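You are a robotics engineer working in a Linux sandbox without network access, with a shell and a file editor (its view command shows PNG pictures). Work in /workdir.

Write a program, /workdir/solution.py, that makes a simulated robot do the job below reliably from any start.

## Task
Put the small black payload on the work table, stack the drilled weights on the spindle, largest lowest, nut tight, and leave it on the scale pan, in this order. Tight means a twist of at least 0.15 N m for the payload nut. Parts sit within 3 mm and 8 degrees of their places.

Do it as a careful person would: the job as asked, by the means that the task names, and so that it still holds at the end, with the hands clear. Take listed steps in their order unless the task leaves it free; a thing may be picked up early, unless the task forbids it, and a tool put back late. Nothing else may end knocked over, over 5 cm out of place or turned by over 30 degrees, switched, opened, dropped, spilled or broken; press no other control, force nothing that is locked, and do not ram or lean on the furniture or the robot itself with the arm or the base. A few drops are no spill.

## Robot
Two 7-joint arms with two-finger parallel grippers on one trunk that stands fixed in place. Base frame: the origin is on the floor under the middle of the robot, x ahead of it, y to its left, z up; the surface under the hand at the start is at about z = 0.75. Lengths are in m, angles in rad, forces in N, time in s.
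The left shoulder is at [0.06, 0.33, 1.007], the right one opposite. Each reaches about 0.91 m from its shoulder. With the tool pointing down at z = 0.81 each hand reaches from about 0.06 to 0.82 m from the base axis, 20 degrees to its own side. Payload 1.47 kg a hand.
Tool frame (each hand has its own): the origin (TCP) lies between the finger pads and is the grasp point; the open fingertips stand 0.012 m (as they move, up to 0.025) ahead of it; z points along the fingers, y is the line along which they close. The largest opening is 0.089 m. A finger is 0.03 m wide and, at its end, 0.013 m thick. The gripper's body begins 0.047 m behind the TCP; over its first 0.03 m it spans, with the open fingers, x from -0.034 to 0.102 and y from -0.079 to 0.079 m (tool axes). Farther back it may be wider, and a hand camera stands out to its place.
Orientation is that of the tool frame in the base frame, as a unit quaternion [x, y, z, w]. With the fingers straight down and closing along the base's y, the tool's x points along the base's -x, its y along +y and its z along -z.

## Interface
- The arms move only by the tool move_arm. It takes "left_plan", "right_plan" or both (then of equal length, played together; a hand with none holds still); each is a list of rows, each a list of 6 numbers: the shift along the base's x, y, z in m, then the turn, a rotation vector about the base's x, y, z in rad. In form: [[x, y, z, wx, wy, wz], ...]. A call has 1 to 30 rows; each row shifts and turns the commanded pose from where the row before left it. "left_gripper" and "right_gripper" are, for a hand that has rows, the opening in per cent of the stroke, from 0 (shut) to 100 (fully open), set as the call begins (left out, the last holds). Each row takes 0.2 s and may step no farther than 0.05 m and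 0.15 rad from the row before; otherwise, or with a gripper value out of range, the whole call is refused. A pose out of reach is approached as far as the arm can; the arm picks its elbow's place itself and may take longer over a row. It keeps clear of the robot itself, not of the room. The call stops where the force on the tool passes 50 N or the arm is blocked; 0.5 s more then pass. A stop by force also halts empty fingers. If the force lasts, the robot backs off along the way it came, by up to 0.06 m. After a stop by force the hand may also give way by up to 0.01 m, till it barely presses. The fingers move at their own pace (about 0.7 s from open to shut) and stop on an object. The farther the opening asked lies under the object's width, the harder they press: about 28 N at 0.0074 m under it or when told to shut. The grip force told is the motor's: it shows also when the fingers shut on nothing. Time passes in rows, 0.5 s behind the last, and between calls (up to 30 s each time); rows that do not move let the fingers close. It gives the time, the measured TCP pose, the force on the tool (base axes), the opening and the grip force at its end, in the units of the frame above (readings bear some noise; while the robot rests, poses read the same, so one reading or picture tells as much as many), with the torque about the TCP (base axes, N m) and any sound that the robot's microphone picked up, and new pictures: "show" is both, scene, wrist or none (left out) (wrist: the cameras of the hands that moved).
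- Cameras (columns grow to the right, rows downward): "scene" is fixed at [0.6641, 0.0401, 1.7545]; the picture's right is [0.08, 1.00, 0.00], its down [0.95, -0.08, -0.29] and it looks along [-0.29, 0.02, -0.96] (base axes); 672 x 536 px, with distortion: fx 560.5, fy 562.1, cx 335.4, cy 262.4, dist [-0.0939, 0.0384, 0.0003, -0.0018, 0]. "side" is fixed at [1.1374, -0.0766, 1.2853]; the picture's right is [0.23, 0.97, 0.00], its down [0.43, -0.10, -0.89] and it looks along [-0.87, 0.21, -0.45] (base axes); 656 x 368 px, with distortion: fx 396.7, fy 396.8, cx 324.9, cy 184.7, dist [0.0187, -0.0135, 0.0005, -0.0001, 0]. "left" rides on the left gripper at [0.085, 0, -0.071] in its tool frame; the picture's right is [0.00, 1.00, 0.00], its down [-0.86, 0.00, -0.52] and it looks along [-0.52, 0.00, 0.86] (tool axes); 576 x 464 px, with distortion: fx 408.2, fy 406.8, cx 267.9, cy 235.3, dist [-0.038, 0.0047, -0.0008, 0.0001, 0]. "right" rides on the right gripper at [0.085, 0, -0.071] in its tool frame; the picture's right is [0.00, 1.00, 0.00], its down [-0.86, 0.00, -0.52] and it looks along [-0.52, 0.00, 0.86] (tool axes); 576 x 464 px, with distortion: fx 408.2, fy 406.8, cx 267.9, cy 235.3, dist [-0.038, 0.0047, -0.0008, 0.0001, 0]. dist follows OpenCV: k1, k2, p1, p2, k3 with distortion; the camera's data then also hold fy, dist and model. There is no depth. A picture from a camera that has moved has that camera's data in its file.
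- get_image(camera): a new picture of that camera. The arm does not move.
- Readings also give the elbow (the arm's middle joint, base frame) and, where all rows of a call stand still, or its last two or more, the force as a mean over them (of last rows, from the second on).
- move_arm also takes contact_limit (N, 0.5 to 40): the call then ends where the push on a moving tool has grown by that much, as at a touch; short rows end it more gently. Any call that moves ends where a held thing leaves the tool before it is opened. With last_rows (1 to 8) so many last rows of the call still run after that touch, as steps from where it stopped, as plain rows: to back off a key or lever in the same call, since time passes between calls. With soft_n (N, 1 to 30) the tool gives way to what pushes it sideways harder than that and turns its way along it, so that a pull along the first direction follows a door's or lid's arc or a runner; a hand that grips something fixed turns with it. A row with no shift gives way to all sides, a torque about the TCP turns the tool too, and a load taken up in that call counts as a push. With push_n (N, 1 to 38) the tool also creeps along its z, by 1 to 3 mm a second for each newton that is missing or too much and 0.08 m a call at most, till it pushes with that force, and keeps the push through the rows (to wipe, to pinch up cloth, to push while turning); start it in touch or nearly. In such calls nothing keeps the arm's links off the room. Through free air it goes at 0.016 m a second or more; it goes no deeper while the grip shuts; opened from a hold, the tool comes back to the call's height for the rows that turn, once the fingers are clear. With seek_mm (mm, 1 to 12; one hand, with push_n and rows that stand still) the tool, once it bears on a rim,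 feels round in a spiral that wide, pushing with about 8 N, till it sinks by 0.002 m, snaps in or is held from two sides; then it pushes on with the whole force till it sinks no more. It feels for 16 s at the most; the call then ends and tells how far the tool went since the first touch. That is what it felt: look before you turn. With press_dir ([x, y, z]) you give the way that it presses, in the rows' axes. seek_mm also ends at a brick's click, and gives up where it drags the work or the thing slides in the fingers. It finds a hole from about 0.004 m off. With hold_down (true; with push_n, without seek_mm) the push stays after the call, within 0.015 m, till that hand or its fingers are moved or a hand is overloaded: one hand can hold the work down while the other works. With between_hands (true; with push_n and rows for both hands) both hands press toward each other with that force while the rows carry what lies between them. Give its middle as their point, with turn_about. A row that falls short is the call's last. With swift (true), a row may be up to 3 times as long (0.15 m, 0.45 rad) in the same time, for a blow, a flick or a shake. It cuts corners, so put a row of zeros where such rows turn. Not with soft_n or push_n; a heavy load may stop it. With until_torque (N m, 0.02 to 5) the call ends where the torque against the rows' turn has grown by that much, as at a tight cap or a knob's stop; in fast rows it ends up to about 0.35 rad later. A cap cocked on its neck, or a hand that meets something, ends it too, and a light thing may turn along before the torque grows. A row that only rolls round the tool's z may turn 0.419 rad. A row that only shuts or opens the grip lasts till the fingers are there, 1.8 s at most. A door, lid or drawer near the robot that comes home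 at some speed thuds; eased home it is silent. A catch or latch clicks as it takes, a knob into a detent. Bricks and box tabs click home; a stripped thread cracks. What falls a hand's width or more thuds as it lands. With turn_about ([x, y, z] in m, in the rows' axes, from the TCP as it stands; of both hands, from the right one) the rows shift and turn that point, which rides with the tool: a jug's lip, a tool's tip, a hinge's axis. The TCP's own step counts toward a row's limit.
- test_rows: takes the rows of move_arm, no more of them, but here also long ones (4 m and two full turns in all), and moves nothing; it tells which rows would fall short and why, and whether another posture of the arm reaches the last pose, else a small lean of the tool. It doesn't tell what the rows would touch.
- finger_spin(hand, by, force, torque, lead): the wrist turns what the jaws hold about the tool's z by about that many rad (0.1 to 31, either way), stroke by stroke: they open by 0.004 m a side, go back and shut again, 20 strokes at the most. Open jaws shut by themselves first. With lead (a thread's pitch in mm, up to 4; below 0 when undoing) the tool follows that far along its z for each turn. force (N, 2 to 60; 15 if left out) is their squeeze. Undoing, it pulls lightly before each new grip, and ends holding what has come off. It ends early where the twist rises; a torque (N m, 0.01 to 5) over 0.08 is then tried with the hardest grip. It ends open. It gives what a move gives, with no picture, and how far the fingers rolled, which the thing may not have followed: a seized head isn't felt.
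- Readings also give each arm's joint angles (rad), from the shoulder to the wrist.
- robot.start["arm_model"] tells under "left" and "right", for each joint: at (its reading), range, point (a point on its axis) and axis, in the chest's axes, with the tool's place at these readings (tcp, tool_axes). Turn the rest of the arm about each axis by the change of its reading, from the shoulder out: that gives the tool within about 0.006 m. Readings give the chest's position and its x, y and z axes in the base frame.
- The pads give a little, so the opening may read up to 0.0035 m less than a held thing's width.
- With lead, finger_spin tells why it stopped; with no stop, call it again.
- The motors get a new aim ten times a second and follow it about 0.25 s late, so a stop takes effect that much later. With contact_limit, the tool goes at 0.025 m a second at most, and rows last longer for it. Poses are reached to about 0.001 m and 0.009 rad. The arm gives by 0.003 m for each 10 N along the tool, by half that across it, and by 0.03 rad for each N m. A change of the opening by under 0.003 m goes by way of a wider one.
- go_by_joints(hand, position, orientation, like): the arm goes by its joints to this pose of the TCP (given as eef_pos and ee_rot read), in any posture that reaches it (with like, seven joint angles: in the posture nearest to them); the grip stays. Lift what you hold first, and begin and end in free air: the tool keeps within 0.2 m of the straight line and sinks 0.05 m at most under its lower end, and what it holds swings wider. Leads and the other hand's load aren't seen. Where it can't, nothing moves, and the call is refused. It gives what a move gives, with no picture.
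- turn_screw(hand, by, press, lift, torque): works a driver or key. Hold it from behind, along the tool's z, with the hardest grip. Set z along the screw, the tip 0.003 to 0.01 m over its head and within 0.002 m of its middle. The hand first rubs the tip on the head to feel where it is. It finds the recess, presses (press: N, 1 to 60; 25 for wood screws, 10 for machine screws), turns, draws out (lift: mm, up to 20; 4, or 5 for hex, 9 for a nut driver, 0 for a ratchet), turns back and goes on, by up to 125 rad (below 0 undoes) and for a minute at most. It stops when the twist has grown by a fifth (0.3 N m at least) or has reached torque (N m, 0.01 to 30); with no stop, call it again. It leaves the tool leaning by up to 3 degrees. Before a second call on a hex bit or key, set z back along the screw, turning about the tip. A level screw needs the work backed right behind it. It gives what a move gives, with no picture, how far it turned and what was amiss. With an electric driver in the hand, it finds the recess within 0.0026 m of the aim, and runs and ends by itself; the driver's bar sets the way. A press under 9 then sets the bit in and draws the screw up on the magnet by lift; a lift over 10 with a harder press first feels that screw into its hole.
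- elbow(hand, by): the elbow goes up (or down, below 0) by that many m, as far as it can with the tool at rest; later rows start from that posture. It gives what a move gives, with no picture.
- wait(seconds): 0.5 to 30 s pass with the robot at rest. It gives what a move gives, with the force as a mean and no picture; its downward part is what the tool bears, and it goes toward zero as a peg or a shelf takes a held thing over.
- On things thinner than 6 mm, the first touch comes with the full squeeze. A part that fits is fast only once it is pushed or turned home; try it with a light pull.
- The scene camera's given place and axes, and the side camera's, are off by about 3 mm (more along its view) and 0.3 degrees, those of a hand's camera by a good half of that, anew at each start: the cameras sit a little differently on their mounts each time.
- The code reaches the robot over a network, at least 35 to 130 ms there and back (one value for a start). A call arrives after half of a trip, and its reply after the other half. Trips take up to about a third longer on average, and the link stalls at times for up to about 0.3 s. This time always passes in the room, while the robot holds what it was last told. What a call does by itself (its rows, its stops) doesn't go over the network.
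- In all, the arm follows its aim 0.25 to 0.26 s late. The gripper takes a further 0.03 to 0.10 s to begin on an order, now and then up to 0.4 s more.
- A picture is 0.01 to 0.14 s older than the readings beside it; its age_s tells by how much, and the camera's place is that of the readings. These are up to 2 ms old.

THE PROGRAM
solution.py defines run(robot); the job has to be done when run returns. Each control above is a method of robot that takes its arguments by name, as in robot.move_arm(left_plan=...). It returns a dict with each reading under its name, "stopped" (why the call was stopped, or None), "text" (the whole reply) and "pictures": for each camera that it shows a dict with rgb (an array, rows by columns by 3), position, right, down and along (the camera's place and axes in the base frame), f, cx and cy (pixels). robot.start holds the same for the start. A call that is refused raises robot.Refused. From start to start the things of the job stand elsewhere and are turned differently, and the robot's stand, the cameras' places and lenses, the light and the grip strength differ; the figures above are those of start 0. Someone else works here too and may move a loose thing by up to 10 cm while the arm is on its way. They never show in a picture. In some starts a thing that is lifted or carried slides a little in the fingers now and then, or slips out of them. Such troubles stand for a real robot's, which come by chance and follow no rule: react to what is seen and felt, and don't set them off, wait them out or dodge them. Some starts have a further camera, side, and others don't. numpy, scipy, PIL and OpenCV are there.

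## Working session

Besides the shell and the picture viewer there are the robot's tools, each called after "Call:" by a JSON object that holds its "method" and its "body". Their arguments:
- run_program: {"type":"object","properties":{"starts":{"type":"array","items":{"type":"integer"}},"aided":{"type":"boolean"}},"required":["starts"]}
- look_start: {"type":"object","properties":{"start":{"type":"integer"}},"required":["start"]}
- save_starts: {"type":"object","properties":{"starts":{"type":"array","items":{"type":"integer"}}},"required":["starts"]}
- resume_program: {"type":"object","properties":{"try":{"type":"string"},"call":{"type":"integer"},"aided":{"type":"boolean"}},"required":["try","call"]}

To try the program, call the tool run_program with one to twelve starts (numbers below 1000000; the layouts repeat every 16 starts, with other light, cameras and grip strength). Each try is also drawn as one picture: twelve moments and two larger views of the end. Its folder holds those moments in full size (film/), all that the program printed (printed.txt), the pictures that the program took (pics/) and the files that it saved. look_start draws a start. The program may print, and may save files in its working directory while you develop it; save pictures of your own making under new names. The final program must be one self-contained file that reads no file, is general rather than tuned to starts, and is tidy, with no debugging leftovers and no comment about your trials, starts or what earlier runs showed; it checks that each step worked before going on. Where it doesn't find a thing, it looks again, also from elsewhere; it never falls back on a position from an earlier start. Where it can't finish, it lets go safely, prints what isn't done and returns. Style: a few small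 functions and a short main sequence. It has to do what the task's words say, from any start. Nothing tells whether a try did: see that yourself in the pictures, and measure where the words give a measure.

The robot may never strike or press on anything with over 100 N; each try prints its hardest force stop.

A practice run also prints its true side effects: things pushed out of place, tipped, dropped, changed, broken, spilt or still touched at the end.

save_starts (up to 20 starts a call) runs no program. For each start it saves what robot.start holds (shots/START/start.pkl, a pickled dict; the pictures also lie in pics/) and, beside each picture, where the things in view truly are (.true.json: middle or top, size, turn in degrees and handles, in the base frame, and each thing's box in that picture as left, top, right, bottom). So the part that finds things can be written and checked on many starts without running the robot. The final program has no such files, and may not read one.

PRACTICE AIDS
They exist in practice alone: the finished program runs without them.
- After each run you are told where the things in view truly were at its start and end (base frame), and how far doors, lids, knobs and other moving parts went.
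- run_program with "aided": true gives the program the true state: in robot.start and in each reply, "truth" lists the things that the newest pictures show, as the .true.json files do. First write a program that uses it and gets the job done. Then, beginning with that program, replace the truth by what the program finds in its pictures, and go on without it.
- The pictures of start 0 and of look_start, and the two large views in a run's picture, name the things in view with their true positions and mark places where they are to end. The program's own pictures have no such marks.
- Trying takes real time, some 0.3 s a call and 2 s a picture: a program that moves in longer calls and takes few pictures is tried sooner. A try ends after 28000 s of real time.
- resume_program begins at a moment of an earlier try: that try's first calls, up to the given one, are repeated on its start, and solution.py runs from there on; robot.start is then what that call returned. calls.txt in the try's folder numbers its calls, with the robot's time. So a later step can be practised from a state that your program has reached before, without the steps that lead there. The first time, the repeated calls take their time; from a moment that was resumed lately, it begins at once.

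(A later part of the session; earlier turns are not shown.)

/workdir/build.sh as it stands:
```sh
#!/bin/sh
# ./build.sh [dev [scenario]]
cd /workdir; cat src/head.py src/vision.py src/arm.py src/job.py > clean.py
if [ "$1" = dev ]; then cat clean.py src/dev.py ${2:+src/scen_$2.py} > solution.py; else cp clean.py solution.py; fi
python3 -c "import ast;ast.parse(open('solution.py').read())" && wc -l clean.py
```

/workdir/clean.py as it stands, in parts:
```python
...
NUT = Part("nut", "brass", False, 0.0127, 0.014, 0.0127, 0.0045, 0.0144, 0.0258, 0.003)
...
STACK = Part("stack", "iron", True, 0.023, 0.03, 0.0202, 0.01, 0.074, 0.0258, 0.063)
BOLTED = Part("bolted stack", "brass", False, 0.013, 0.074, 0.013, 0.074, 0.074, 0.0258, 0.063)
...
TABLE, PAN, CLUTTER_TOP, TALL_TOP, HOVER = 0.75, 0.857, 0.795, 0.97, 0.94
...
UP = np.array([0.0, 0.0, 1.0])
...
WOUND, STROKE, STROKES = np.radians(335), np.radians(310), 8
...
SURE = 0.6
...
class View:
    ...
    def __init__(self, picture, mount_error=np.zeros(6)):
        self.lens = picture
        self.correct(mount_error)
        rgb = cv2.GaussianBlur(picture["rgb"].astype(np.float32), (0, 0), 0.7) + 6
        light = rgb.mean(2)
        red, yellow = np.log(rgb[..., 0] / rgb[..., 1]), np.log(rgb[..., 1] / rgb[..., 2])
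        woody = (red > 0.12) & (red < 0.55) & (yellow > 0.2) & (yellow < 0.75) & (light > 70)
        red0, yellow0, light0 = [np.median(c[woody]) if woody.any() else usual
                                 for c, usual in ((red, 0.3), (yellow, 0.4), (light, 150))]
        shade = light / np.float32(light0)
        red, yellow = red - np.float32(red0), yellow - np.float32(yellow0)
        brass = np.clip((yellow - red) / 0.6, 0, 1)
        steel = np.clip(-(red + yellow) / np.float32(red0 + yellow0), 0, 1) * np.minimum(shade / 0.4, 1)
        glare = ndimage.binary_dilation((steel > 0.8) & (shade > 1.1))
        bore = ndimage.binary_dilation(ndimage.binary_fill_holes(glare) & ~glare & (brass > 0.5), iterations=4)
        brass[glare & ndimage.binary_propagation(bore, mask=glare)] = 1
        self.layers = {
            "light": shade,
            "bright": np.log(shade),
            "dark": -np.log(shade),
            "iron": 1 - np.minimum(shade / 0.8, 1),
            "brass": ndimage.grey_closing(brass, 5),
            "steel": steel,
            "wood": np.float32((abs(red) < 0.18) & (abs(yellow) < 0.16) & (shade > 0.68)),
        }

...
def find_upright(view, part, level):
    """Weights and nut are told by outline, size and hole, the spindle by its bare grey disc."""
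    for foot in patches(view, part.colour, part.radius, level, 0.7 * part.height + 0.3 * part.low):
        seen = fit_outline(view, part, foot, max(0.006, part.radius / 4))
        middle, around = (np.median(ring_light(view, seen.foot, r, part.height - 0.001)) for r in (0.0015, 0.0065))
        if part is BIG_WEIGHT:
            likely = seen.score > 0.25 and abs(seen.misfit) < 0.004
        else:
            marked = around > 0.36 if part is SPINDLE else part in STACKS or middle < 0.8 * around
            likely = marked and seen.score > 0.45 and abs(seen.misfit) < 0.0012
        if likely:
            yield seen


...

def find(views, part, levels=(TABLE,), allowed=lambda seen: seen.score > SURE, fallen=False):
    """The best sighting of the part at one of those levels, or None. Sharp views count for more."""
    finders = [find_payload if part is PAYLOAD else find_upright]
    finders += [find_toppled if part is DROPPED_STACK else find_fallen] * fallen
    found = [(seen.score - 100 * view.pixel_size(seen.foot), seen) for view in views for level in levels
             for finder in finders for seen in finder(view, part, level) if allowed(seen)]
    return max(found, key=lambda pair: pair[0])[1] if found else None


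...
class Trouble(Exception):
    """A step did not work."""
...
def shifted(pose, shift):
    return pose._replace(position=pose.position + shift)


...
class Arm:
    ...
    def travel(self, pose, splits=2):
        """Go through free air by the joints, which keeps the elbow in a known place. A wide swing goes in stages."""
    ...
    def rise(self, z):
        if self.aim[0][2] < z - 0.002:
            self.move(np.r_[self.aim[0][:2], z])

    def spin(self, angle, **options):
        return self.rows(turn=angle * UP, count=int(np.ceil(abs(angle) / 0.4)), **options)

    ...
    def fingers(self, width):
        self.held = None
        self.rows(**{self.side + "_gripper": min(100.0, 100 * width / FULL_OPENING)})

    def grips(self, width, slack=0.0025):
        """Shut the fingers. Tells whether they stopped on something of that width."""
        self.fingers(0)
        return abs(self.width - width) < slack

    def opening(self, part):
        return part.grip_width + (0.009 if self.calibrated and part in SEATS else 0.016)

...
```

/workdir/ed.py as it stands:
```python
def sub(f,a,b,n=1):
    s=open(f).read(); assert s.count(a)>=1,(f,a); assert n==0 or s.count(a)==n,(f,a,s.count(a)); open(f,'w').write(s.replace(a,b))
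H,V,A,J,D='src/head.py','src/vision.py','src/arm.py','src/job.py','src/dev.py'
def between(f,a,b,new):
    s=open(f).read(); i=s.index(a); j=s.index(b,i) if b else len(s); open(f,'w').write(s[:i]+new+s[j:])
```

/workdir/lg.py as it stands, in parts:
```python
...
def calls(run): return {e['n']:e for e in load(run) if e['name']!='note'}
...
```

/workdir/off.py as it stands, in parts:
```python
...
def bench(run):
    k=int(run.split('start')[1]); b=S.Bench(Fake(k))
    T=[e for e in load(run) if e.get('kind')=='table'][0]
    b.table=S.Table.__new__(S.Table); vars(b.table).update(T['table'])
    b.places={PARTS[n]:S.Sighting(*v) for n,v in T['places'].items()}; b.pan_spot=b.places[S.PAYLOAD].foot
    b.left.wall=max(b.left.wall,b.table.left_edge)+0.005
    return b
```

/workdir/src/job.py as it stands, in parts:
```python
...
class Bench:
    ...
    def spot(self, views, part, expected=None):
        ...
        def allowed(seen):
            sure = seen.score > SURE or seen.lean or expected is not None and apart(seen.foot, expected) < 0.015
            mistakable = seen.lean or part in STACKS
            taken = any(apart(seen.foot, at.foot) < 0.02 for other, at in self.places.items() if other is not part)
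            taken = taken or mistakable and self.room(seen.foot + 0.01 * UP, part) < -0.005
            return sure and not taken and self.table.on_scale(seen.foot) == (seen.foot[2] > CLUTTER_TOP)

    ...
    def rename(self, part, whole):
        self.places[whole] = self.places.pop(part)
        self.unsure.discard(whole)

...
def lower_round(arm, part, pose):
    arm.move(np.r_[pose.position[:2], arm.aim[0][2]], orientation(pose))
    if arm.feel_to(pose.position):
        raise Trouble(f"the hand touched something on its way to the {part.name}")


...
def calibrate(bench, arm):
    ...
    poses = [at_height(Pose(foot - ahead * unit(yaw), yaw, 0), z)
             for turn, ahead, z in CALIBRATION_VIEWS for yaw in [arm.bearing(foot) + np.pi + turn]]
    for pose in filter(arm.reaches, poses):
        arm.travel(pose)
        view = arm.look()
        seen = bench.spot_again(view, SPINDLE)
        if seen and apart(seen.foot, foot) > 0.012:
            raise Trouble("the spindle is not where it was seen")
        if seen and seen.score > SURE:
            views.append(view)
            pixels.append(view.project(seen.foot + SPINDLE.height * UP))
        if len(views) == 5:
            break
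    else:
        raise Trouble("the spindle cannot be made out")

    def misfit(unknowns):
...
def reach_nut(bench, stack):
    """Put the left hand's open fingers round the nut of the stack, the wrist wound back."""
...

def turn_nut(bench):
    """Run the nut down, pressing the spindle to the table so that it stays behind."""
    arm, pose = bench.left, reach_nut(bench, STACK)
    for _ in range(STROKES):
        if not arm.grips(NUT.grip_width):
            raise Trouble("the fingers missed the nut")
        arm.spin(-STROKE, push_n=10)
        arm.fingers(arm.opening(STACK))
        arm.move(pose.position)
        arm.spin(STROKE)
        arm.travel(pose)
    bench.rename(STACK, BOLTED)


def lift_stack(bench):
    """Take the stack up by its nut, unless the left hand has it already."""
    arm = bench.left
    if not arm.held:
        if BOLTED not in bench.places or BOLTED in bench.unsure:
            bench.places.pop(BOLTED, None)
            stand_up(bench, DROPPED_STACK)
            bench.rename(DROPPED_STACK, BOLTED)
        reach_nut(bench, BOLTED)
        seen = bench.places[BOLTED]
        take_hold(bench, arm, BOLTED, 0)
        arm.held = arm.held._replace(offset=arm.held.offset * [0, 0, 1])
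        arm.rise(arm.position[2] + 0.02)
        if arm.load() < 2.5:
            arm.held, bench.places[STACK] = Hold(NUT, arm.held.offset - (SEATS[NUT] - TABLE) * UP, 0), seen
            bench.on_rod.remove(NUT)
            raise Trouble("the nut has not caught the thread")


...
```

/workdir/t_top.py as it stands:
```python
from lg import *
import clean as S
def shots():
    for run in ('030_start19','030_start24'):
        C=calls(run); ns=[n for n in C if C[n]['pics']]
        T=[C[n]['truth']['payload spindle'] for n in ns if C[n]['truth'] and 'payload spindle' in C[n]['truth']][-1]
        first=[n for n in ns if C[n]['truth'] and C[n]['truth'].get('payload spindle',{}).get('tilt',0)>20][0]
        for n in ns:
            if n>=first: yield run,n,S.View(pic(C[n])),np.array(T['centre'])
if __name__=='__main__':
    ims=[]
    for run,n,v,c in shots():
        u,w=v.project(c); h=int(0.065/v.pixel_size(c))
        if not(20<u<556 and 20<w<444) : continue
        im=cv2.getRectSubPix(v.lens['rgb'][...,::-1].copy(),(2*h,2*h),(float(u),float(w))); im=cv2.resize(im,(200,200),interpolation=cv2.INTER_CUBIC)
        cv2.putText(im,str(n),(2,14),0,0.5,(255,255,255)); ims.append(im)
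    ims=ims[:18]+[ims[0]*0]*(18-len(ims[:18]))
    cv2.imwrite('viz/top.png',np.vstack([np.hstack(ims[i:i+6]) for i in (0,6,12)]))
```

```bash
cd /workdir && cat > /tmp/x.py <<'E'
from ed import *
sub(V, '''        steel = np.clip(-(red + yellow) / np.float32(red0 + yellow0), 0, 1) * np.minimum(shade / 0.4, 1)
''', '''        grey = np.clip(-(red + yellow) / np.float32(red0 + yellow0), 0, 1)
        steel = grey * np.minimum(shade / 0.4, 1)
''')
sub(V, '"iron": 1 - np.minimum(shade / 0.8, 1),', '"iron": (1 - np.minimum(shade / 0.8, 1)) * (0.7 + 0.3 * grey),')
sub(V, 'likely = marked and seen.score > 0.45 and abs(seen.misfit) < 0.0012', 'likely = marked and seen.score > 0.42 and abs(seen.misfit) < 0.0018')
sub(V, '''def find(views, part, levels=(TABLE,), allowed=lambda seen: seen.score > SURE, fallen=False):''', '''def is_sure(seen):
    return seen.score > SURE and abs(seen.misfit) < 0.0012


def find(views, part, levels=(TABLE,), allowed=is_sure, fallen=False):''')
sub(J, 'sure = seen.score > SURE or seen.lean', 'sure = is_sure(seen) or seen.lean')
sub(J, 'if seen and seen.score > SURE:', 'if seen and is_sure(seen):')
between(J, 'def turn_nut(bench):', 'def lift_stack(', '''def turn_nut(bench):
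    """Run the nut down, pressing the spindle to the table so that it stays behind."""
    arm, pose = bench.left, reach_nut(bench, STACK)
    for stroke in range(STROKES):
        if stroke:
            arm.travel(shifted(pose, 0.03 * UP))
            lower_round(arm, STACK, pose)
        if not arm.grips(NUT.grip_width):
            raise Trouble("the fingers missed the nut")
        arm.spin(-STROKE, push_n=10)
        arm.fingers(arm.opening(STACK) + 0.006)
        arm.rise(arm.aim[0][2] + 0.035)
    bench.rename(STACK, BOLTED)


''')
E
./py /tmp/x.py; ./build.sh dev
./py t_top2.py 2>&1 | tail -12
```

```text
1148 clean.py
219 [('*',(0.25),[-2.0,2.0],1,[0.86,0.78,0.66,0.58]),((0.25),[0.56,0.08],[0.91,0.76,0.41,0.9]),((0.18),[0.57,0.06],[1.0,0.55,0.42,0.78])]
221 [('*',(0.14),[3.0,-1.0],-4,[0.48,0.92,0.61,0.54])]
226 [('*',(0.24),[1.0,1.0],-4,[0.88,0.58,0.53,0.87])]
227 [('*',(0.22),[-3.0,5.0],-4,[0.82,0.74,0.53,0.67])]
229 [('*',(0.28),[2.0,-4.0],1,[0.86,0.88,0.63,0.59]),((0.2),[0.52,0.1],[0.9,0.7,0.36,0.86]),((0.21),[0.56,0.08],[0.84,0.88,0.43,0.67])]
231 [('*',(0.31),[6.0,-2.0],1,[0.91,0.95,0.61,0.59]),((0.21),[0.5,0.1],[0.88,0.71,0.45,0.73]),((0.2),[0.55,0.09],[0.92,0.8,0.44,0.62]),((0.22),[0.53,0.1],[0.91,0.74,0.4,0.84])]
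233 [('*',(0.3),[3.0,1.0],-4,[0.86,0.94,0.61,0.61]),((0.13),[0.55,0.08],[0.68,0.66,0.4,0.7]),((0.24),[0.48,0.09],[0.83,0.72,0.53,0.76])]
235 [('*',(0.28),[-1.0,3.0],-9,[0.85,0.7,0.61,0.76])]
upright
[(125, 0.26, 0.41), (132, 0.16, 0.49), (187, 0.19, 0.52), (187, 0.16, 0.43), (201, 0.16, 0.41), (206, 0.24, 0.42), (243, 0.16, 0.42)]
[(132, 0.17, 0.51), (224, 0.2, 0.52)]
[]
```

Call:
{"method": "run_program", "body": {"starts": [49,52,53,54,55,56,57,59,60,61], "aided": true}}

```text
start 49: the program ran to its end; ended at 501 s after 247 calls; force stops 0; side effects: none; picture: runs/033_start49/film.png
truly, at the start (base frame, m): small black payload middle [0.662, 0.182, 0.875], turned 13.0 degrees; scale pan top [0.665, 0.186, 0.857], turned 5.0 degrees; payload spindle middle [0.415, 0.111, 0.785], turned 2.0 degrees; large drilled weight middle [0.42, -0.033, 0.76], turned 83.0 degrees; medium drilled weight middle [0.511, -0.038, 0.758], turned 174.0 degrees; small drilled weight middle [0.725, -0.133, 0.756], turned -4.0 degrees; payload nut middle [0.613, -0.087, 0.757], turned -92.0 degrees; two kilo iron weight middle [0.551, 0.171, 0.879], turned 40.0 degrees; scale power switch middle [0.495, 0.136, 0.805], turned to 12.0 degrees (shut -12.0, open 12.0); steel scale pan middle [0.609, 0.182, 0.851], turned 5.0 degrees; one kilo iron weight middle [0.45, -0.186, 0.773], turned 4.0 degrees; bench scale middle [0.611, 0.155, 0.802], turned 5.0 degrees; zero key middle [0.664, 0.055, 0.821], slid to -0.0 (shut 0.0, open 0.001); five hundred gram iron weight middle [0.546, -0.178, 0.769], turned -6.0 degrees; pieces key middle [0.66, 0.04, 0.809], slid to -0.0 (shut 0.0, open 0.001); tare key middle [0.682, 0.057, 0.821], slid to -0.0 (shut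 0.0, open 0.001)
truly, at the end (base frame, m): small black payload middle [0.414, 0.211, 0.768], turned 132.0 degrees; scale pan top [0.665, 0.186, 0.857], turned 5.0 degrees; payload spindle middle [0.66, 0.173, 0.892], turned 52.0 degrees; large drilled weight middle [0.659, 0.172, 0.877], turned 135.0 degrees; medium drilled weight middle [0.659, 0.172, 0.896], turned -115.0 degrees; small drilled weight middle [0.659, 0.172, 0.911], turned 47.0 degrees; payload nut middle [0.66, 0.173, 0.924], turned -75.0 degrees; lid middle [0.42, -0.535, 0.96], turned -55.0 degrees; water bottle middle [0.42, -0.535, 0.856], turned -55.0 degrees; two kilo iron weight middle [0.551, 0.171, 0.879], turned 40.0 degrees; steel scale pan middle [0.609, 0.182, 0.851], turned 5.0 degrees; zero key middle [0.664, 0.055, 0.821], slid to -0.0 (shut 0.0, open 0.001); tare key middle [0.682, 0.057, 0.821], slid to -0.0 (shut 0.0, open 0.001); unit key middle [0.7, 0.058, 0.821], slid to -0.0 (shut 0.0, open 0.001); pieces key middle [0.66, 0.04, 0.809], slid to -0.0 (shut 0.0, open 0.001); memory plus key middle [0.678, 0.041, 0.809], slid to -0.0 (shut 0.0, open 0.001)
truly, parts that move: scale power switch turns from -12 (shut) to 12 (open) degrees: 12 at the start, 12 to 12 on the way, 12 at the end; zero key slides from 0 (shut) to 1 (open) mm: -0 at the start, -0 to -0 on the way, -0 at the end; pieces key slides from 0 (shut) to 1 (open) mm: -0 at the start, -0 to -0 on the way, -0 at the end; tare key slides from 0 (shut) to 1 (open) mm: -0 at the start, -0 to -0 on the way, -0 at the end; unit key slides from 0 (shut) to 1 (open) mm: -0 at the start, -0 to -0 on the way, -0 at the end; memory plus key slides from 0 (shut) to 1 (open) mm: -0 at the start, -0 to -0 on the way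, -0 at the end; cal key slides from 0 (shut) to 1 (open) mm: -0 at the start, -0 to -0 on the way, -0 at the end; weight case lid turns from 0 (shut) to 105 (open) degrees: -0 at the start, -0 to -0 on the way, -0 at the end
The nut is tight: 0.24 N m.
Done.

start 52: the program ran to its end; ended at 475 s after 217 calls; force stops 0; side effects: none; picture: runs/033_start52/film.png
truly, at the start (base frame, m): small black payload middle [0.477, 0.238, 0.875], turned 2.0 degrees; work table top [0.657, -0.15, 0.75], turned 0.0 degrees; scale pan top [0.481, 0.242, 0.857], turned -6.0 degrees; payload spindle middle [0.281, -0.001, 0.785], turned -74.0 degrees; large drilled weight middle [0.538, 0.013, 0.76], turned 116.0 degrees; medium drilled weight middle [0.243, 0.083, 0.758], turned -30.0 degrees; small drilled weight middle [0.464, -0.004, 0.756], turned -114.0 degrees; payload nut middle [0.643, 0.036, 0.757], turned -6.0 degrees; two kilo iron weight middle [0.366, 0.249, 0.879], turned 29.0 degrees; steel scale pan middle [0.425, 0.248, 0.851], turned -6.0 degrees; five hundred gram iron weight middle [0.396, -0.128, 0.769], turned -6.0 degrees; zero key middle [0.455, 0.114, 0.821], slid to -0.0 (shut 0.0, open 0.001); pieces key middle [0.448, 0.099, 0.809], slid to -0.0 (shut 0.0, open 0.001); tare key middle [0.473, 0.112, 0.821], slid to -0.0 (shut 0.0, open 0.001); one kilo iron weight middle [0.3, -0.136, 0.773], turned 4.0 degrees; memory plus key middle [0.466, 0.097, 0.809], slid to -0.0 (shut 0.0, open 0.001)
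truly, at the end (base frame, m): small black payload middle [0.621, 0.244, 0.768], turned 1.0 degrees; scale pan top [0.481, 0.242, 0.857], turned -6.0 degrees; payload spindle middle [0.485, 0.235, 0.892], turned 22.0 degrees; large drilled weight middle [0.485, 0.235, 0.877], turned -148.0 degrees; medium drilled weight middle [0.485, 0.235, 0.896], turned 65.0 degrees; small drilled weight middle [0.486, 0.235, 0.911], turned -57.0 degrees; payload nut middle [0.485, 0.235, 0.924], turned 57.0 degrees; lid middle [0.27, -0.485, 0.96], turned -55.0 degrees; water bottle middle [0.27, -0.485, 0.856], turned -55.0 degrees; ballast tub middle [0.378, -0.462, 0.793], turned 28.0 degrees; jar lid middle [0.585, -0.415, 0.834], turned -35.0 degrees; lab beaker middle [0.418, -0.312, 0.797], turned 65.0 degrees
truly, parts that move: zero key slides from 0 (shut) to 1 (open) mm: -0 at the start, -0 to -0 on the way, -0 at the end; pieces key slides from 0 (shut) to 1 (open) mm: -0 at the start, -0 to -0 on the way, -0 at the end; tare key slides from 0 (shut) to 1 (open) mm: -0 at the start, -0 to -0 on the way, -0 at the end; memory plus key slides from 0 (shut) to 1 (open) mm: -0 at the start, -0 to -0 on the way, -0 at the end; scale power switch turns from -12 (shut) to 12 (open) degrees: 12 at the start, 12 to 12 on the way, 12 at the end; unit key slides from 0 (shut) to 1 (open) mm: -0 at the start, -0 to -0 on the way, -0 at the end; cal key slides from 0 (shut) to 1 (open) mm: -0 at the start, -0 to -0 on the way, -0 at the end; weight case lid turns from 0 (shut) to 105 (open) degrees: -0 at the start, -0 to -0 on the way, -0 at the end
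The nut is tight: 0.25 N m.
Done.

start 53: the program ran to its end; ended at 588 s after 278 calls; force stops 0; side effects: none; picture: runs/033_start53/film.png
truly, at the start (base frame, m): small black payload middle [0.495, 0.317, 0.875], turned 9.0 degrees; work table top [0.657, -0.05, 0.75], turned 0.0 degrees; scale pan top [0.499, 0.321, 0.857], turned 1.0 degrees; payload spindle middle [0.259, 0.249, 0.785], turned -35.0 degrees; large drilled weight middle [0.395, 0.087, 0.76], turned -153.0 degrees; medium drilled weight middle [0.548, 0.099, 0.758], turned -80.0 degrees; small drilled weight middle [0.3, 0.079, 0.756], turned -66.0 degrees; payload nut middle [0.616, 0.152, 0.757], turned -100.0 degrees; two kilo iron weight middle [0.384, 0.314, 0.879], turned 37.0 degrees; steel scale pan middle [0.443, 0.321, 0.851], turned 1.0 degrees; scale power switch middle [0.326, 0.283, 0.805], turned to 12.0 degrees (shut -12.0, open 12.0); bench scale middle [0.443, 0.294, 0.802], turned 1.0 degrees; zero key middle [0.489, 0.19, 0.821], slid to -0.0 (shut 0.0, open 0.001); tare key middle [0.507, 0.191, 0.821], slid to -0.0 (shut 0.0, open 0.001); pieces key middle [0.484, 0.176, 0.809], slid to -0.0 (shut 0.0, open 0.001); unit key middle [0.525, 0.191, 0.821], slid to -0.0 (shut 0.0, open 0.001)
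truly, at the end (base frame, m): small black payload middle [0.648, 0.284, 0.768], turned 5.0 degrees; work table top [0.657, -0.05, 0.75], turned 0.0 degrees; scale pan top [0.499, 0.321, 0.857], turned 1.0 degrees; payload spindle middle [0.499, 0.319, 0.892], turned 4.0 degrees; large drilled weight middle [0.499, 0.319, 0.877], turned -112.0 degrees; medium drilled weight middle [0.499, 0.318, 0.896], turned -78.0 degrees; small drilled weight middle [0.499, 0.319, 0.911], turned -41.0 degrees; payload nut middle [0.499, 0.319, 0.924], turned -87.0 degrees; lid middle [0.27, -0.385, 0.96], turned -55.0 degrees; water bottle middle [0.27, -0.385, 0.856], turned -55.0 degrees; pencil middle [0.301, -0.599, 0.825], turned 1.0 degrees; ballast tub middle [0.378, -0.362, 0.793], turned 28.0 degrees; pen pot middle [0.285, -0.6, 0.799], turned 0.0 degrees
truly, parts that move: scale power switch turns from -12 (shut) to 12 (open) degrees: 12 at the start, 12 to 12 on the way, 12 at the end; zero key slides from 0 (shut) to 1 (open) mm: -0 at the start, -0 to -0 on the way, -0 at the end; tare key slides from 0 (shut) to 1 (open) mm: -0 at the start, -0 to -0 on the way, -0 at the end; pieces key slides from 0 (shut) to 1 (open) mm: -0 at the start, -0 to -0 on the way, -0 at the end; unit key slides from 0 (shut) to 1 (open) mm: -0 at the start, -0 to -0 on the way, -0 at the end; memory plus key slides from 0 (shut) to 1 (open) mm: -0 at the start, -0 to -0 on the way, -0 at the end; weight case lid turns from 0 (shut) to 105 (open) degrees: -0 at the start, -0 to -0 on the way, -0 at the end; cal key slides from 0 (shut) to 1 (open) mm: -0 at the start, -0 to -0 on the way, -0 at the end
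Could not put the payload on the table: the payload slipped out of the fingers.
Could not put the medium weight on the spindle: the medium weight has shifted in the fingers.
The nut is tight: 0.24 N m.
Done.

start 54: the program ran to its end; ended at 670 s after 319 calls; force stops 0; side effects: none; picture: runs/033_start54/film.png
truly, at the start (base frame, m): small black payload middle [0.555, 0.187, 0.875], turned 14.0 degrees; work table top [0.707, -0.2, 0.75], turned 0.0 degrees; scale pan top [0.559, 0.191, 0.857], turned 6.0 degrees; payload spindle middle [0.486, -0.041, 0.785], turned -158.0 degrees; large drilled weight middle [0.383, -0.067, 0.76], turned 19.0 degrees; medium drilled weight middle [0.675, 0.019, 0.758], turned 76.0 degrees; small drilled weight middle [0.3, -0.064, 0.756], turned -168.0 degrees; payload nut middle [0.557, -0.056, 0.757], turned 70.0 degrees; two kilo iron weight middle [0.445, 0.174, 0.879], turned 42.0 degrees; steel scale pan middle [0.503, 0.186, 0.851], turned 6.0 degrees; scale power switch middle [0.389, 0.138, 0.805], turned to 12.0 degrees (shut -12.0, open 12.0); one kilo iron weight middle [0.35, -0.186, 0.773], turned 4.0 degrees; five hundred gram iron weight middle [0.446, -0.178, 0.769], turned -6.0 degrees; bench scale middle [0.506, 0.159, 0.802], turned 6.0 degrees; wooden weight tray middle [0.44, -0.185, 0.758], turned 0.0 degrees; zero key middle [0.56, 0.06, 0.821], slid to -0.0 (shut 0.0, open 0.001)
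truly, at the end (base frame, m): small black payload middle [0.703, 0.157, 0.768], turned 14.0 degrees; work table top [0.707, -0.2, 0.75], turned 0.0 degrees; scale pan top [0.559, 0.191, 0.857], turned 6.0 degrees; payload spindle middle [0.555, 0.185, 0.892], turned -160.0 degrees; large drilled weight middle [0.554, 0.184, 0.877], turned 16.0 degrees; medium drilled weight middle [0.554, 0.184, 0.896], turned 53.0 degrees; small drilled weight middle [0.555, 0.184, 0.911], turned -135.0 degrees; payload nut middle [0.555, 0.185, 0.924], turned 38.0 degrees; lid middle [0.32, -0.535, 0.96], turned -55.0 degrees; water bottle middle [0.32, -0.535, 0.856], turned -55.0 degrees; two kilo iron weight middle [0.445, 0.174, 0.879], turned 42.0 degrees; steel scale pan middle [0.503, 0.186, 0.851], turned 6.0 degrees; ballast tub middle [0.428, -0.512, 0.793], turned 28.0 degrees; unit key middle [0.596, 0.064, 0.821], slid to -0.0 (shut 0.0, open 0.001); lab beaker middle [0.468, -0.362, 0.797], turned 65.0 degrees; tare key middle [0.578, 0.062, 0.821], slid to -0.0 (shut 0.0, open 0.001)
truly, parts that move: scale power switch turns from -12 (shut) to 12 (open) degrees: 12 at the start, 12 to 12 on the way, 12 at the end; zero key slides from 0 (shut) to 1 (open) mm: -0 at the start, -0 to -0 on the way, -0 at the end; tare key slides from 0 (shut) to 1 (open) mm: -0 at the start, -0 to -0 on the way, -0 at the end; pieces key slides from 0 (shut) to 1 (open) mm: -0 at the start, -0 to -0 on the way, -0 at the end; unit key slides from 0 (shut) to 1 (open) mm: -0 at the start, -0 to -0 on the way, -0 at the end; memory plus key slides from 0 (shut) to 1 (open) mm: -0 at the start, -0 to -0 on the way, -0 at the end; cal key slides from 0 (shut) to 1 (open) mm: -0 at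 the start, -0 to -0 on the way, -0 at the end; weight case lid turns from 0 (shut) to 105 (open) degrees: -0 at the start, -0 to -0 on the way, -0 at the end
Could not put the small weight on the spindle: the fingers missed the small weight.
Could not tighten the nut: the hand touched something on its way to the stack.
Could not tighten the nut: the hand touched something on its way to the stack.
The nut is tight: 0.25 N m.
Done.

start 55: the program ran to its end; ended at 463 s after 216 calls; force stops 0; side effects: none; picture: runs/033_start55/film.png
truly, at the start (base frame, m): small black payload middle [0.54, 0.173, 0.875], turned 8.0 degrees; work table top [0.707, -0.2, 0.75], turned 0.0 degrees; scale pan top [0.544, 0.177, 0.857], turned 0.0 degrees; payload spindle middle [0.298, -0.07, 0.785], turned -159.0 degrees; large drilled weight middle [0.313, 0.016, 0.76], turned 124.0 degrees; medium drilled weight middle [0.293, 0.119, 0.758], turned -103.0 degrees; small drilled weight middle [0.684, 0.15, 0.756], turned -129.0 degrees; payload nut middle [0.483, -0.037, 0.757], turned -160.0 degrees; two kilo iron weight middle [0.429, 0.171, 0.879], turned 36.0 degrees; steel scale pan middle [0.488, 0.177, 0.851], turned 0.0 degrees; scale power switch middle [0.37, 0.141, 0.805], turned to 12.0 degrees (shut -12.0, open 12.0); bench scale middle [0.488, 0.151, 0.802], turned 0.0 degrees; one kilo iron weight middle [0.35, -0.186, 0.773], turned 4.0 degrees; five hundred gram iron weight middle [0.446, -0.178, 0.769], turned -6.0 degrees; zero key middle [0.532, 0.047, 0.821], slid to -0.0 (shut 0.0, open 0.001); pieces key middle [0.527, 0.032, 0.809], slid to -0.0 (shut 0.0, open 0.001)
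truly, at the end (base frame, m): small black payload middle [0.694, 0.242, 0.768], turned 8.0 degrees; scale pan top [0.544, 0.177, 0.857], turned 0.0 degrees; payload spindle middle [0.544, 0.171, 0.892], turned -86.0 degrees; large drilled weight middle [0.545, 0.17, 0.877], turned -103.0 degrees; medium drilled weight middle [0.545, 0.171, 0.896], turned -30.0 degrees; small drilled weight middle [0.544, 0.171, 0.911], turned -72.0 degrees; payload nut middle [0.544, 0.171, 0.924], turned -115.0 degrees; lid middle [0.32, -0.535, 0.96], turned -55.0 degrees; water bottle middle [0.32, -0.535, 0.856], turned -55.0 degrees; steel scale pan middle [0.488, 0.177, 0.851], turned 0.0 degrees; ballast tub middle [0.428, -0.512, 0.793], turned 28.0 degrees; two kilo iron weight middle [0.429, 0.171, 0.879], turned 36.0 degrees; lab beaker middle [0.468, -0.362, 0.797], turned 65.0 degrees; unit key middle [0.568, 0.047, 0.821], slid to -0.0 (shut 0.0, open 0.001); steel weighing bowl middle [0.35, -0.35, 0.774], turned 0.0 degrees; tare key middle [0.55, 0.047, 0.821], slid to -0.0 (shut 0.0, open 0.001)
truly, parts that move: scale power switch turns from -12 (shut) to 12 (open) degrees: 12 at the start, 12 to 12 on the way, 12 at the end; zero key slides from 0 (shut) to 1 (open) mm: -0 at the start, -0 to -0 on the way, -0 at the end; pieces key slides from 0 (shut) to 1 (open) mm: -0 at the start, -0 to -0 on the way, -0 at the end; tare key slides from 0 (shut) to 1 (open) mm: -0 at the start, -0 to -0 on the way, -0 at the end; unit key slides from 0 (shut) to 1 (open) mm: -0 at the start, -0 to -0 on the way, -0 at the end; memory plus key slides from 0 (shut) to 1 (open) mm: -0 at the start, -0 to -0 on the way, -0 at the end; cal key slides from 0 (shut) to 1 (open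) mm: -0 at the start, -0 to -0 on the way, -0 at the end
The nut is tight: 0.26 N m.
Done.

start 56: the program ran to its end; ended at 499 s after 245 calls; force stops 0; side effects: none; picture: runs/033_start56/film.png
truly, at the start (base frame, m): small black payload middle [0.657, 0.182, 0.875], turned -5.0 degrees; work table top [0.757, -0.2, 0.75], turned 0.0 degrees; scale pan top [0.661, 0.185, 0.857], turned -13.0 degrees; payload spindle middle [0.396, 0.058, 0.785], turned -10.0 degrees; large drilled weight middle [0.425, -0.045, 0.76], turned 19.0 degrees; medium drilled weight middle [0.506, -0.065, 0.758], turned -84.0 degrees; small drilled weight middle [0.61, -0.031, 0.756], turned -19.0 degrees; payload nut middle [0.671, -0.06, 0.757], turned -138.0 degrees; two kilo iron weight middle [0.548, 0.204, 0.879], turned 23.0 degrees; scale power switch middle [0.484, 0.187, 0.805], turned to 12.0 degrees (shut -12.0, open 12.0); steel scale pan middle [0.607, 0.197, 0.851], turned -12.0 degrees; one kilo iron weight middle [0.4, -0.186, 0.773], turned 4.0 degrees; five hundred gram iron weight middle [0.496, -0.178, 0.769], turned -6.0 degrees
truly, at the end (base frame, m): small black payload middle [0.409, 0.188, 0.768], turned 135.0 degrees; scale pan top [0.661, 0.185, 0.857], turned -13.0 degrees; payload spindle middle [0.658, 0.181, 0.892], turned 0.0 degrees; large drilled weight middle [0.659, 0.181, 0.877], turned -92.0 degrees; medium drilled weight middle [0.659, 0.181, 0.896], turned -88.0 degrees; small drilled weight middle [0.659, 0.181, 0.911], turned 165.0 degrees; payload nut middle [0.658, 0.181, 0.924], turned -157.0 degrees; lid middle [0.37, -0.535, 0.96], turned -55.0 degrees; water bottle middle [0.37, -0.535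, 0.856], turned -55.0 degrees; two kilo iron weight middle [0.548, 0.204, 0.879], turned 23.0 degrees; steel scale pan middle [0.607, 0.197, 0.851], turned -12.0 degrees; zero key middle [0.621, 0.06, 0.821], slid to -0.0 (shut 0.0, open 0.001); tare key middle [0.639, 0.056, 0.821], slid to -0.0 (shut 0.0, open 0.001); unit key middle [0.657, 0.052, 0.821], slid to -0.0 (shut 0.0, open 0.001); ballast tub middle [0.478, -0.512, 0.793], turned 28.0 degrees; steel weighing bowl middle [0.4, -0.35, 0.774], turned 0.0 degrees
truly, parts that move: scale power switch turns from -12 (shut) to 12 (open) degrees: 12 at the start, 12 to 12 on the way, 12 at the end; zero key slides from 0 (shut) to 1 (open) mm: -0 at the start, -0 to -0 on the way, -0 at the end; tare key slides from 0 (shut) to 1 (open) mm: -0 at the start, -0 to -0 on the way, -0 at the end; unit key slides from 0 (shut) to 1 (open) mm: -0 at the start, -0 to -0 on the way, -0 at the end; pieces key slides from 0 (shut) to 1 (open) mm: -0 at the start, -0 to -0 on the way, -0 at the end; memory plus key slides from 0 (shut) to 1 (open) mm: -0 at the start, -0 to -0 on the way, -0 at the end; cal key slides from 0 (shut) to 1 (open) mm: -0 at the start, -0 to -0 on the way, -0 at the end; weight case lid turns from 0 (shut) to 105 (open) degrees: -0 at the start, -0 to -0 on the way, -0 at the end
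The nut is tight: 0.23 N m.
Done.

start 57: the program ran to its end; ended at 498 s after 222 calls; force stops 0; side effects: none; picture: runs/033_start57/film.png
truly, at the start (base frame, m): small black payload middle [0.625, 0.194, 0.875], turned -9.0 degrees; work table top [0.707, -0.2, 0.75], turned 0.0 degrees; scale pan top [0.63, 0.197, 0.857], turned -17.0 degrees; payload spindle middle [0.332, 0.033, 0.785], turned -41.0 degrees; large drilled weight middle [0.384, -0.064, 0.76], turned 60.0 degrees; medium drilled weight middle [0.49, -0.039, 0.758], turned -80.0 degrees; small drilled weight middle [0.565, -0.042, 0.756], turned -20.0 degrees; payload nut middle [0.663, -0.09, 0.757], turned 139.0 degrees; two kilo iron weight middle [0.518, 0.225, 0.879], turned 19.0 degrees; scale power switch middle [0.453, 0.214, 0.805], turned to 12.0 degrees (shut -12.0, open 12.0); steel scale pan middle [0.576, 0.213, 0.851], turned -17.0 degrees; bench scale middle [0.568, 0.188, 0.802], turned -17.0 degrees; zero key middle [0.58, 0.076, 0.821], slid to -0.0 (shut 0.0, open 0.001); pieces key middle [0.571, 0.063, 0.809], slid to -0.0 (shut 0.0, open 0.001); tare key middle [0.597, 0.07, 0.821], slid to -0.0 (shut 0.0, open 0.001); one kilo iron weight middle [0.35, -0.186, 0.773], turned 4.0 degrees
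truly, at the end (base frame, m): small black payload middle [0.393, 0.267, 0.768], turned 130.0 degrees; scale pan top [0.63, 0.197, 0.857], turned -17.0 degrees; payload spindle middle [0.625, 0.193, 0.892], turned 31.0 degrees; large drilled weight middle [0.626, 0.193, 0.877], turned 151.0 degrees; medium drilled weight middle [0.625, 0.193, 0.896], turned -9.0 degrees; small drilled weight middle [0.625, 0.194, 0.911], turned -26.0 degrees; payload nut middle [0.625, 0.193, 0.924], turned -178.0 degrees; lid middle [0.32, -0.535, 0.96], turned -55.0 degrees; water bottle middle [0.32, -0.535, 0.856], turned -55.0 degrees; two kilo iron weight middle [0.518, 0.225, 0.879], turned 19.0 degrees; steel scale pan middle [0.576, 0.213, 0.851], turned -17.0 degrees; ballast tub middle [0.428, -0.512, 0.793], turned 28.0 degrees; unit key middle [0.614, 0.065, 0.821], slid to -0.0 (shut 0.0, open 0.001); tare key middle [0.597, 0.07, 0.821], slid to -0.0 (shut 0.0, open 0.001); lab beaker middle [0.468, -0.362, 0.797], turned 65.0 degrees; zero key middle [0.58, 0.076, 0.821], slid to -0.0 (shut 0.0, open 0.001)
truly, parts that move: scale power switch turns from -12 (shut) to 12 (open) degrees: 12 at the start, 12 to 12 on the way, 12 at the end; zero key slides from 0 (shut) to 1 (open) mm: -0 at the start, -0 to -0 on the way, -0 at the end; pieces key slides from 0 (shut) to 1 (open) mm: -0 at the start, -0 to -0 on the way, -0 at the end; tare key slides from 0 (shut) to 1 (open) mm: -0 at the start, -0 to -0 on the way, -0 at the end; unit key slides from 0 (shut) to 1 (open) mm: -0 at the start, -0 to -0 on the way, -0 at the end; memory plus key slides from 0 (shut) to 1 (open) mm: -0 at the start, -0 to -0 on the way, -0 at the end; cal key slides from 0 (shut)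 to 1 (open) mm: -0 at the start, -0 to -0 on the way, -0 at the end; weight case lid turns from 0 (shut) to 105 (open) degrees: -0 at the start, -0 to -0 on the way, -0 at the end
The nut is tight: 0.24 N m.
Done.

start 59: the program ran to its end; ended at 505 s after 252 calls; force stops 0; side effects: none; picture: runs/033_start59/film.png
truly, at the start (base frame, m): small black payload middle [0.49, 0.223, 0.875], turned 8.0 degrees; work table top [0.657, -0.15, 0.75], turned 0.0 degrees; scale pan top [0.494, 0.227, 0.857], turned 0.0 degrees; payload spindle middle [0.259, 0.174, 0.785], turned -114.0 degrees; large drilled weight middle [0.348, 0.01, 0.76], turned -94.0 degrees; medium drilled weight middle [0.248, 0.005, 0.758], turned 103.0 degrees; small drilled weight middle [0.62, 0.133, 0.756], turned -175.0 degrees; payload nut middle [0.604, -0.051, 0.757], turned 99.0 degrees; two kilo iron weight middle [0.379, 0.221, 0.879], turned 36.0 degrees; steel scale pan middle [0.438, 0.227, 0.851], turned 0.0 degrees; scale power switch middle [0.32, 0.191, 0.805], turned to 12.0 degrees (shut -12.0, open 12.0); bench scale middle [0.438, 0.201, 0.802], turned 0.0 degrees; zero key middle [0.482, 0.097, 0.821], slid to -0.0 (shut 0.0, open 0.001); tare key middle [0.5, 0.097, 0.821], slid to -0.0 (shut 0.0, open 0.001); pieces key middle [0.477, 0.082, 0.809], slid to -0.0 (shut 0.0, open 0.001); unit key middle [0.518, 0.097, 0.821], slid to -0.0 (shut 0.0, open 0.001)
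truly, at the end (base frame, m): small black payload middle [0.63, 0.236, 0.768], turned 8.0 degrees; scale pan top [0.494, 0.227, 0.857], turned 0.0 degrees; payload spindle middle [0.494, 0.221, 0.892], turned -40.0 degrees; large drilled weight middle [0.494, 0.221, 0.877], turned -40.0 degrees; medium drilled weight middle [0.494, 0.22, 0.896], turned 157.0 degrees; small drilled weight middle [0.495, 0.221, 0.911], turned -121.0 degrees; payload nut middle [0.494, 0.221, 0.924], turned 123.0 degrees; lid middle [0.27, -0.485, 0.96], turned -55.0 degrees; water bottle middle [0.27, -0.485, 0.856], turned -55.0 degrees; ballast tub middle [0.378, -0.462, 0.793], turned 28.0 degrees; jar lid middle [0.585, -0.415, 0.834], turned -35.0 degrees; lab beaker middle [0.418, -0.312, 0.797], turned 65.0 degrees; unit key middle [0.518, 0.097, 0.821], slid to -0.0 (shut 0.0, open 0.001)
truly, parts that move: scale power switch turns from -12 (shut) to 12 (open) degrees: 12 at the start, 12 to 12 on the way, 12 at the end; zero key slides from 0 (shut) to 1 (open) mm: -0 at the start, -0 to -0 on the way, -0 at the end; tare key slides from 0 (shut) to 1 (open) mm: -0 at the start, -0 to -0 on the way, -0 at the end; pieces key slides from 0 (shut) to 1 (open) mm: -0 at the start, -0 to -0 on the way, -0 at the end; unit key slides from 0 (shut) to 1 (open) mm: -0 at the start, -0 to -0 on the way, -0 at the end; memory plus key slides from 0 (shut) to 1 (open) mm: -0 at the start, -0 to -0 on the way, -0 at the end; cal key slides from 0 (shut) to 1 (open) mm: -0 at the start, -0 to -0 on the way, -0 at the end; weight case lid turns from 0 (shut) to 105 (open) degrees: -0 at the start, -0 to -0 on the way, -0 at the end
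The nut is tight: 0.24 N m.
Done.

start 60: the program ran to its end; ended at 517 s after 247 calls; force stops 0; side effects: none; picture: runs/033_start60/film.png
truly, at the start (base frame, m): small black payload middle [0.508, 0.263, 0.875], turned 7.0 degrees; work table top [0.657, -0.15, 0.75], turned 0.0 degrees; scale pan top [0.511, 0.267, 0.857], turned -1.0 degrees; payload spindle middle [0.27, 0.14, 0.785], turned -157.0 degrees; large drilled weight middle [0.463, 0.019, 0.76], turned 59.0 degrees; medium drilled weight middle [0.681, 0.003, 0.758], turned -166.0 degrees; small drilled weight middle [0.281, -0.03, 0.756], turned -173.0 degrees; payload nut middle [0.592, 0.011, 0.757], turned 19.0 degrees; two kilo iron weight middle [0.396, 0.263, 0.879], turned 35.0 degrees; steel scale pan middle [0.455, 0.268, 0.851], turned -1.0 degrees; scale power switch middle [0.337, 0.234, 0.805], turned to 12.0 degrees (shut -12.0, open 12.0); bench scale middle [0.455, 0.242, 0.802], turned -1.0 degrees; zero key middle [0.497, 0.136, 0.821], slid to -0.0 (shut 0.0, open 0.001); tare key middle [0.515, 0.136, 0.821], slid to -0.0 (shut 0.0, open 0.001); pieces key middle [0.491, 0.122, 0.809], slid to -0.0 (shut 0.0, open 0.001); unit key middle [0.533, 0.136, 0.821], slid to -0.0 (shut 0.0, open 0.001)
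truly, at the end (base frame, m): small black payload middle [0.648, 0.26, 0.768], turned 7.0 degrees; scale pan top [0.511, 0.267, 0.857], turned -1.0 degrees; payload spindle middle [0.512, 0.263, 0.892], turned -96.0 degrees; large drilled weight middle [0.513, 0.262, 0.877], turned 61.0 degrees; medium drilled weight middle [0.512, 0.261, 0.896], turned -26.0 degrees; small drilled weight middle [0.513, 0.263, 0.911], turned -130.0 degrees; payload nut middle [0.512, 0.263, 0.924], turned 73.0 degrees; lid middle [0.27, -0.485, 0.96], turned -55.0 degrees; water bottle middle [0.27, -0.485, 0.856], turned -55.0 degrees; ballast tub middle [0.378, -0.462, 0.793], turned 28.0 degrees; jar lid middle [0.585, -0.415, 0.834], turned -35.0 degrees; lab beaker middle [0.418, -0.312, 0.797], turned 65.0 degrees; unit key middle [0.533, 0.136, 0.821], slid to -0.0 (shut 0.0, open 0.001); tare key middle [0.515, 0.136, 0.821], slid to -0.0 (shut 0.0, open 0.001)
truly, parts that move: scale power switch turns from -12 (shut) to 12 (open) degrees: 12 at the start, 12 to 12 on the way, 12 at the end; zero key slides from 0 (shut) to 1 (open) mm: -0 at the start, -0 to -0 on the way, -0 at the end; tare key slides from 0 (shut) to 1 (open) mm: -0 at the start, -0 to -0 on the way, -0 at the end; pieces key slides from 0 (shut) to 1 (open) mm: -0 at the start, -0 to -0 on the way, -0 at the end; unit key slides from 0 (shut) to 1 (open) mm: -0 at the start, -0 to -0 on the way, -0 at the end; memory plus key slides from 0 (shut) to 1 (open) mm: -0 at the start, -0 to -0 on the way, -0 at the end; cal key slides from 0 (shut) to 1 (open) mm: -0 at the start, -0 to -0 on the way, -0 at the end; weight case lid turns from 0 (shut) to 105 (open) degrees: -0 at the start, -0 to -0 on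 the way, -0 at the end
Could not put the medium weight on the spindle: the fingers missed the medium weight.
The nut is tight: 0.24 N m.
Done.

start 61: the program ran to its end; ended at 464 s after 226 calls; force stops 0; side effects: none; picture: runs/033_start61/film.png
truly, at the start (base frame, m): small black payload middle [0.595, 0.263, 0.875], turned 14.0 degrees; work table top [0.757, -0.15, 0.75], turned 0.0 degrees; scale pan top [0.599, 0.268, 0.857], turned 6.0 degrees; payload spindle middle [0.461, 0.004, 0.785], turned 167.0 degrees; large drilled weight middle [0.592, 0.021, 0.76], turned -156.0 degrees; medium drilled weight middle [0.319, -0.03, 0.758], turned -174.0 degrees; small drilled weight middle [0.726, -0.041, 0.756], turned -65.0 degrees; payload nut middle [0.75, 0.135, 0.757], turned 66.0 degrees; two kilo iron weight middle [0.485, 0.25, 0.879], turned 42.0 degrees; steel scale pan middle [0.543, 0.262, 0.851], turned 6.0 degrees; scale power switch middle [0.43, 0.213, 0.805], turned to 12.0 degrees (shut -12.0, open 12.0); bench scale middle [0.546, 0.236, 0.802], turned 6.0 degrees; zero key middle [0.601, 0.137, 0.821], slid to -0.0 (shut 0.0, open 0.001); one kilo iron weight middle [0.4, -0.136, 0.773], turned 4.0 degrees; tare key middle [0.619, 0.139, 0.821], slid to -0.0 (shut 0.0, open 0.001); pieces key middle [0.598, 0.122, 0.809], slid to -0.0 (shut 0.0, open 0.001)
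truly, at the end (base frame, m): small black payload middle [0.735, 0.308, 0.768], turned 14.0 degrees; scale pan top [0.599, 0.268, 0.857], turned 6.0 degrees; payload spindle middle [0.596, 0.26, 0.892], turned -110.0 degrees; large drilled weight middle [0.596, 0.259, 0.877], turned -73.0 degrees; medium drilled weight middle [0.596, 0.258, 0.896], turned -92.0 degrees; small drilled weight middle [0.596, 0.259, 0.911], turned 17.0 degrees; payload nut middle [0.596, 0.26, 0.924], turned 119.0 degrees; lid middle [0.37, -0.485, 0.96], turned -55.0 degrees; water bottle middle [0.37, -0.485, 0.856], turned -55.0 degrees; two kilo iron weight middle [0.485, 0.25, 0.879], turned 42.0 degrees; unit key middle [0.637, 0.141, 0.821], slid to -0.0 (shut 0.0, open 0.001); tare key middle [0.619, 0.139, 0.821], slid to -0.0 (shut 0.0, open 0.001); zero key middle [0.601, 0.137, 0.821], slid to -0.0 (shut 0.0, open 0.001); steel scale pan middle [0.543, 0.262, 0.851], turned 6.0 degrees; ballast tub middle [0.478, -0.462, 0.793], turned 28.0 degrees; cal key middle [0.634, 0.126, 0.809], slid to -0.0 (shut 0.0, open 0.001)
truly, parts that move: scale power switch turns from -12 (shut) to 12 (open) degrees: 12 at the start, 12 to 12 on the way, 12 at the end; zero key slides from 0 (shut) to 1 (open) mm: -0 at the start, -0 to -0 on the way, -0 at the end; tare key slides from 0 (shut) to 1 (open) mm: -0 at the start, -0 to -0 on the way, -0 at the end; pieces key slides from 0 (shut) to 1 (open) mm: -0 at the start, -0 to -0 on the way, -0 at the end; unit key slides from 0 (shut) to 1 (open) mm: -0 at the start, -0 to -0 on the way, -0 at the end; cal key slides from 0 (shut) to 1 (open) mm: -0 at the start, -0 to -0 on the way, -0 at the end; memory plus key slides from 0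 (shut) to 1 (open) mm: -0 at the start, -0 to -0 on the way, -0 at the end; weight case lid turns from 0 (shut) to 105 (open) degrees: -0 at the start, -0 to -0 on the way, -0 at the end
The nut is tight: 0.25 N m.
Done.
```

```bash
cd /workdir; grep -n "reach_nut\|turn_nut\|  ! " runs/033_start54/trace.txt | cut -c1-140; python3 - <<'E'
from lg import *
import glob,os
for d in sorted(glob.glob('runs/033_*')):
    C=calls(os.path.basename(d)); out=[]
    for n,e in C.items():
        if 'push_n' in e['kw']:
            p0=np.array(C[n-1]['r']['left_eef_pos']); p1=np.array(e['r']['left_eef_pos'])
            out.append(f"{n}:"+','.join(f'{x:.0f}' for x in (p1-p0)[:2]*1000)+f"|{np.hypot(*C[n-1]['r']['left_ft_force'][:2]):.0f}")
    print(d[-2:],np.round(p0[:2],2),' '.join(out if d.endswith('54') else [o.split(':')[1] for o in out]))
E
```

```text
42:138 t276 reach_nut ([-0.4,0.2],0.0,0)
43:152 t310 turn_nut TROUBLE the hand touched something on its way to the stack
46:163 t328 reach_nut ([-0.3,0.2],0.0,0)
47:212 t447 turn_nut TROUBLE the hand touched something on its way to the stack
50:223 t466 reach_nut ([-1.1,0.6],0.0,0)
51:276 t593 turn_nut 
52:283 t610 reach_nut ([-0.1,0.8],0.0,0)
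49 [0.41 0.05] 0,-1|1 1,-1|1 1,-2|1 -1,-2|1 2,-1|2 -2,-1|3 1,-1|0 1,-1|1
52 [0.28 0.  ] 1,-2|0 -1,-2|0 -1,-1|1 -0,-1|1 -0,-2|1 -1,-2|1 -1,-1|1 0,-1|2
53 [0.47 0.1 ] 3,0|2 0,-2|1 -1,-2|2 -0,-3|1 2,-1|2 1,1|1 -1,-3|2 3,-1|1
54 [ 0.45 -0.02] 140:1,-1|1 147:-0,-4|1 165:1,-1|0 172:1,-4|1 179:0,1|1 186:1,-3|1 193:0,-0|2 200:1,-4|0 207:3,-1|1 225:1,-3|2 232:2,-2|1 239:-1,-2|2 246:0,-3|2 253:0,-3|3 260:-1,-3|2 267:1,-2|1 274:0,-2|2
55 [ 0.3  -0.07] 4,-2|1 -3,-2|2 -0,-1|2 -1,-2|1 2,0|0 -1,-2|2 1,-1|1 1,-2|1
56 [0.4  0.06] 3,-2|1 1,-1|2 1,-1|3 0,-0|1 2,-2|2 0,-1|1 1,-2|2 1,-1|2
57 [0.33 0.03] 2,-1|1 -0,-1|1 1,-1|2 0,-1|1 -0,-2|1 -0,-1|1 1,-2|1 0,-2|2
59 [ 0.43 -0.01] 1,-1|1 -0,-1|0 1,-1|1 -1,-2|1 -1,-2|1 -1,-2|1 2,0|2 1,-3|2
60 [0.34 0.02] 2,-0|2 1,-1|2 -0,-1|1 0,-2|1 0,-2|1 -1,-1|1 -0,-0|2 2,-2|1
61 [0.46 0.  ] 1,-1|1 0,-1|1 -0,-2|2 -1,-2|0 -0,-2|0 -1,-3|2 1,-1|0 1,-3|1
```

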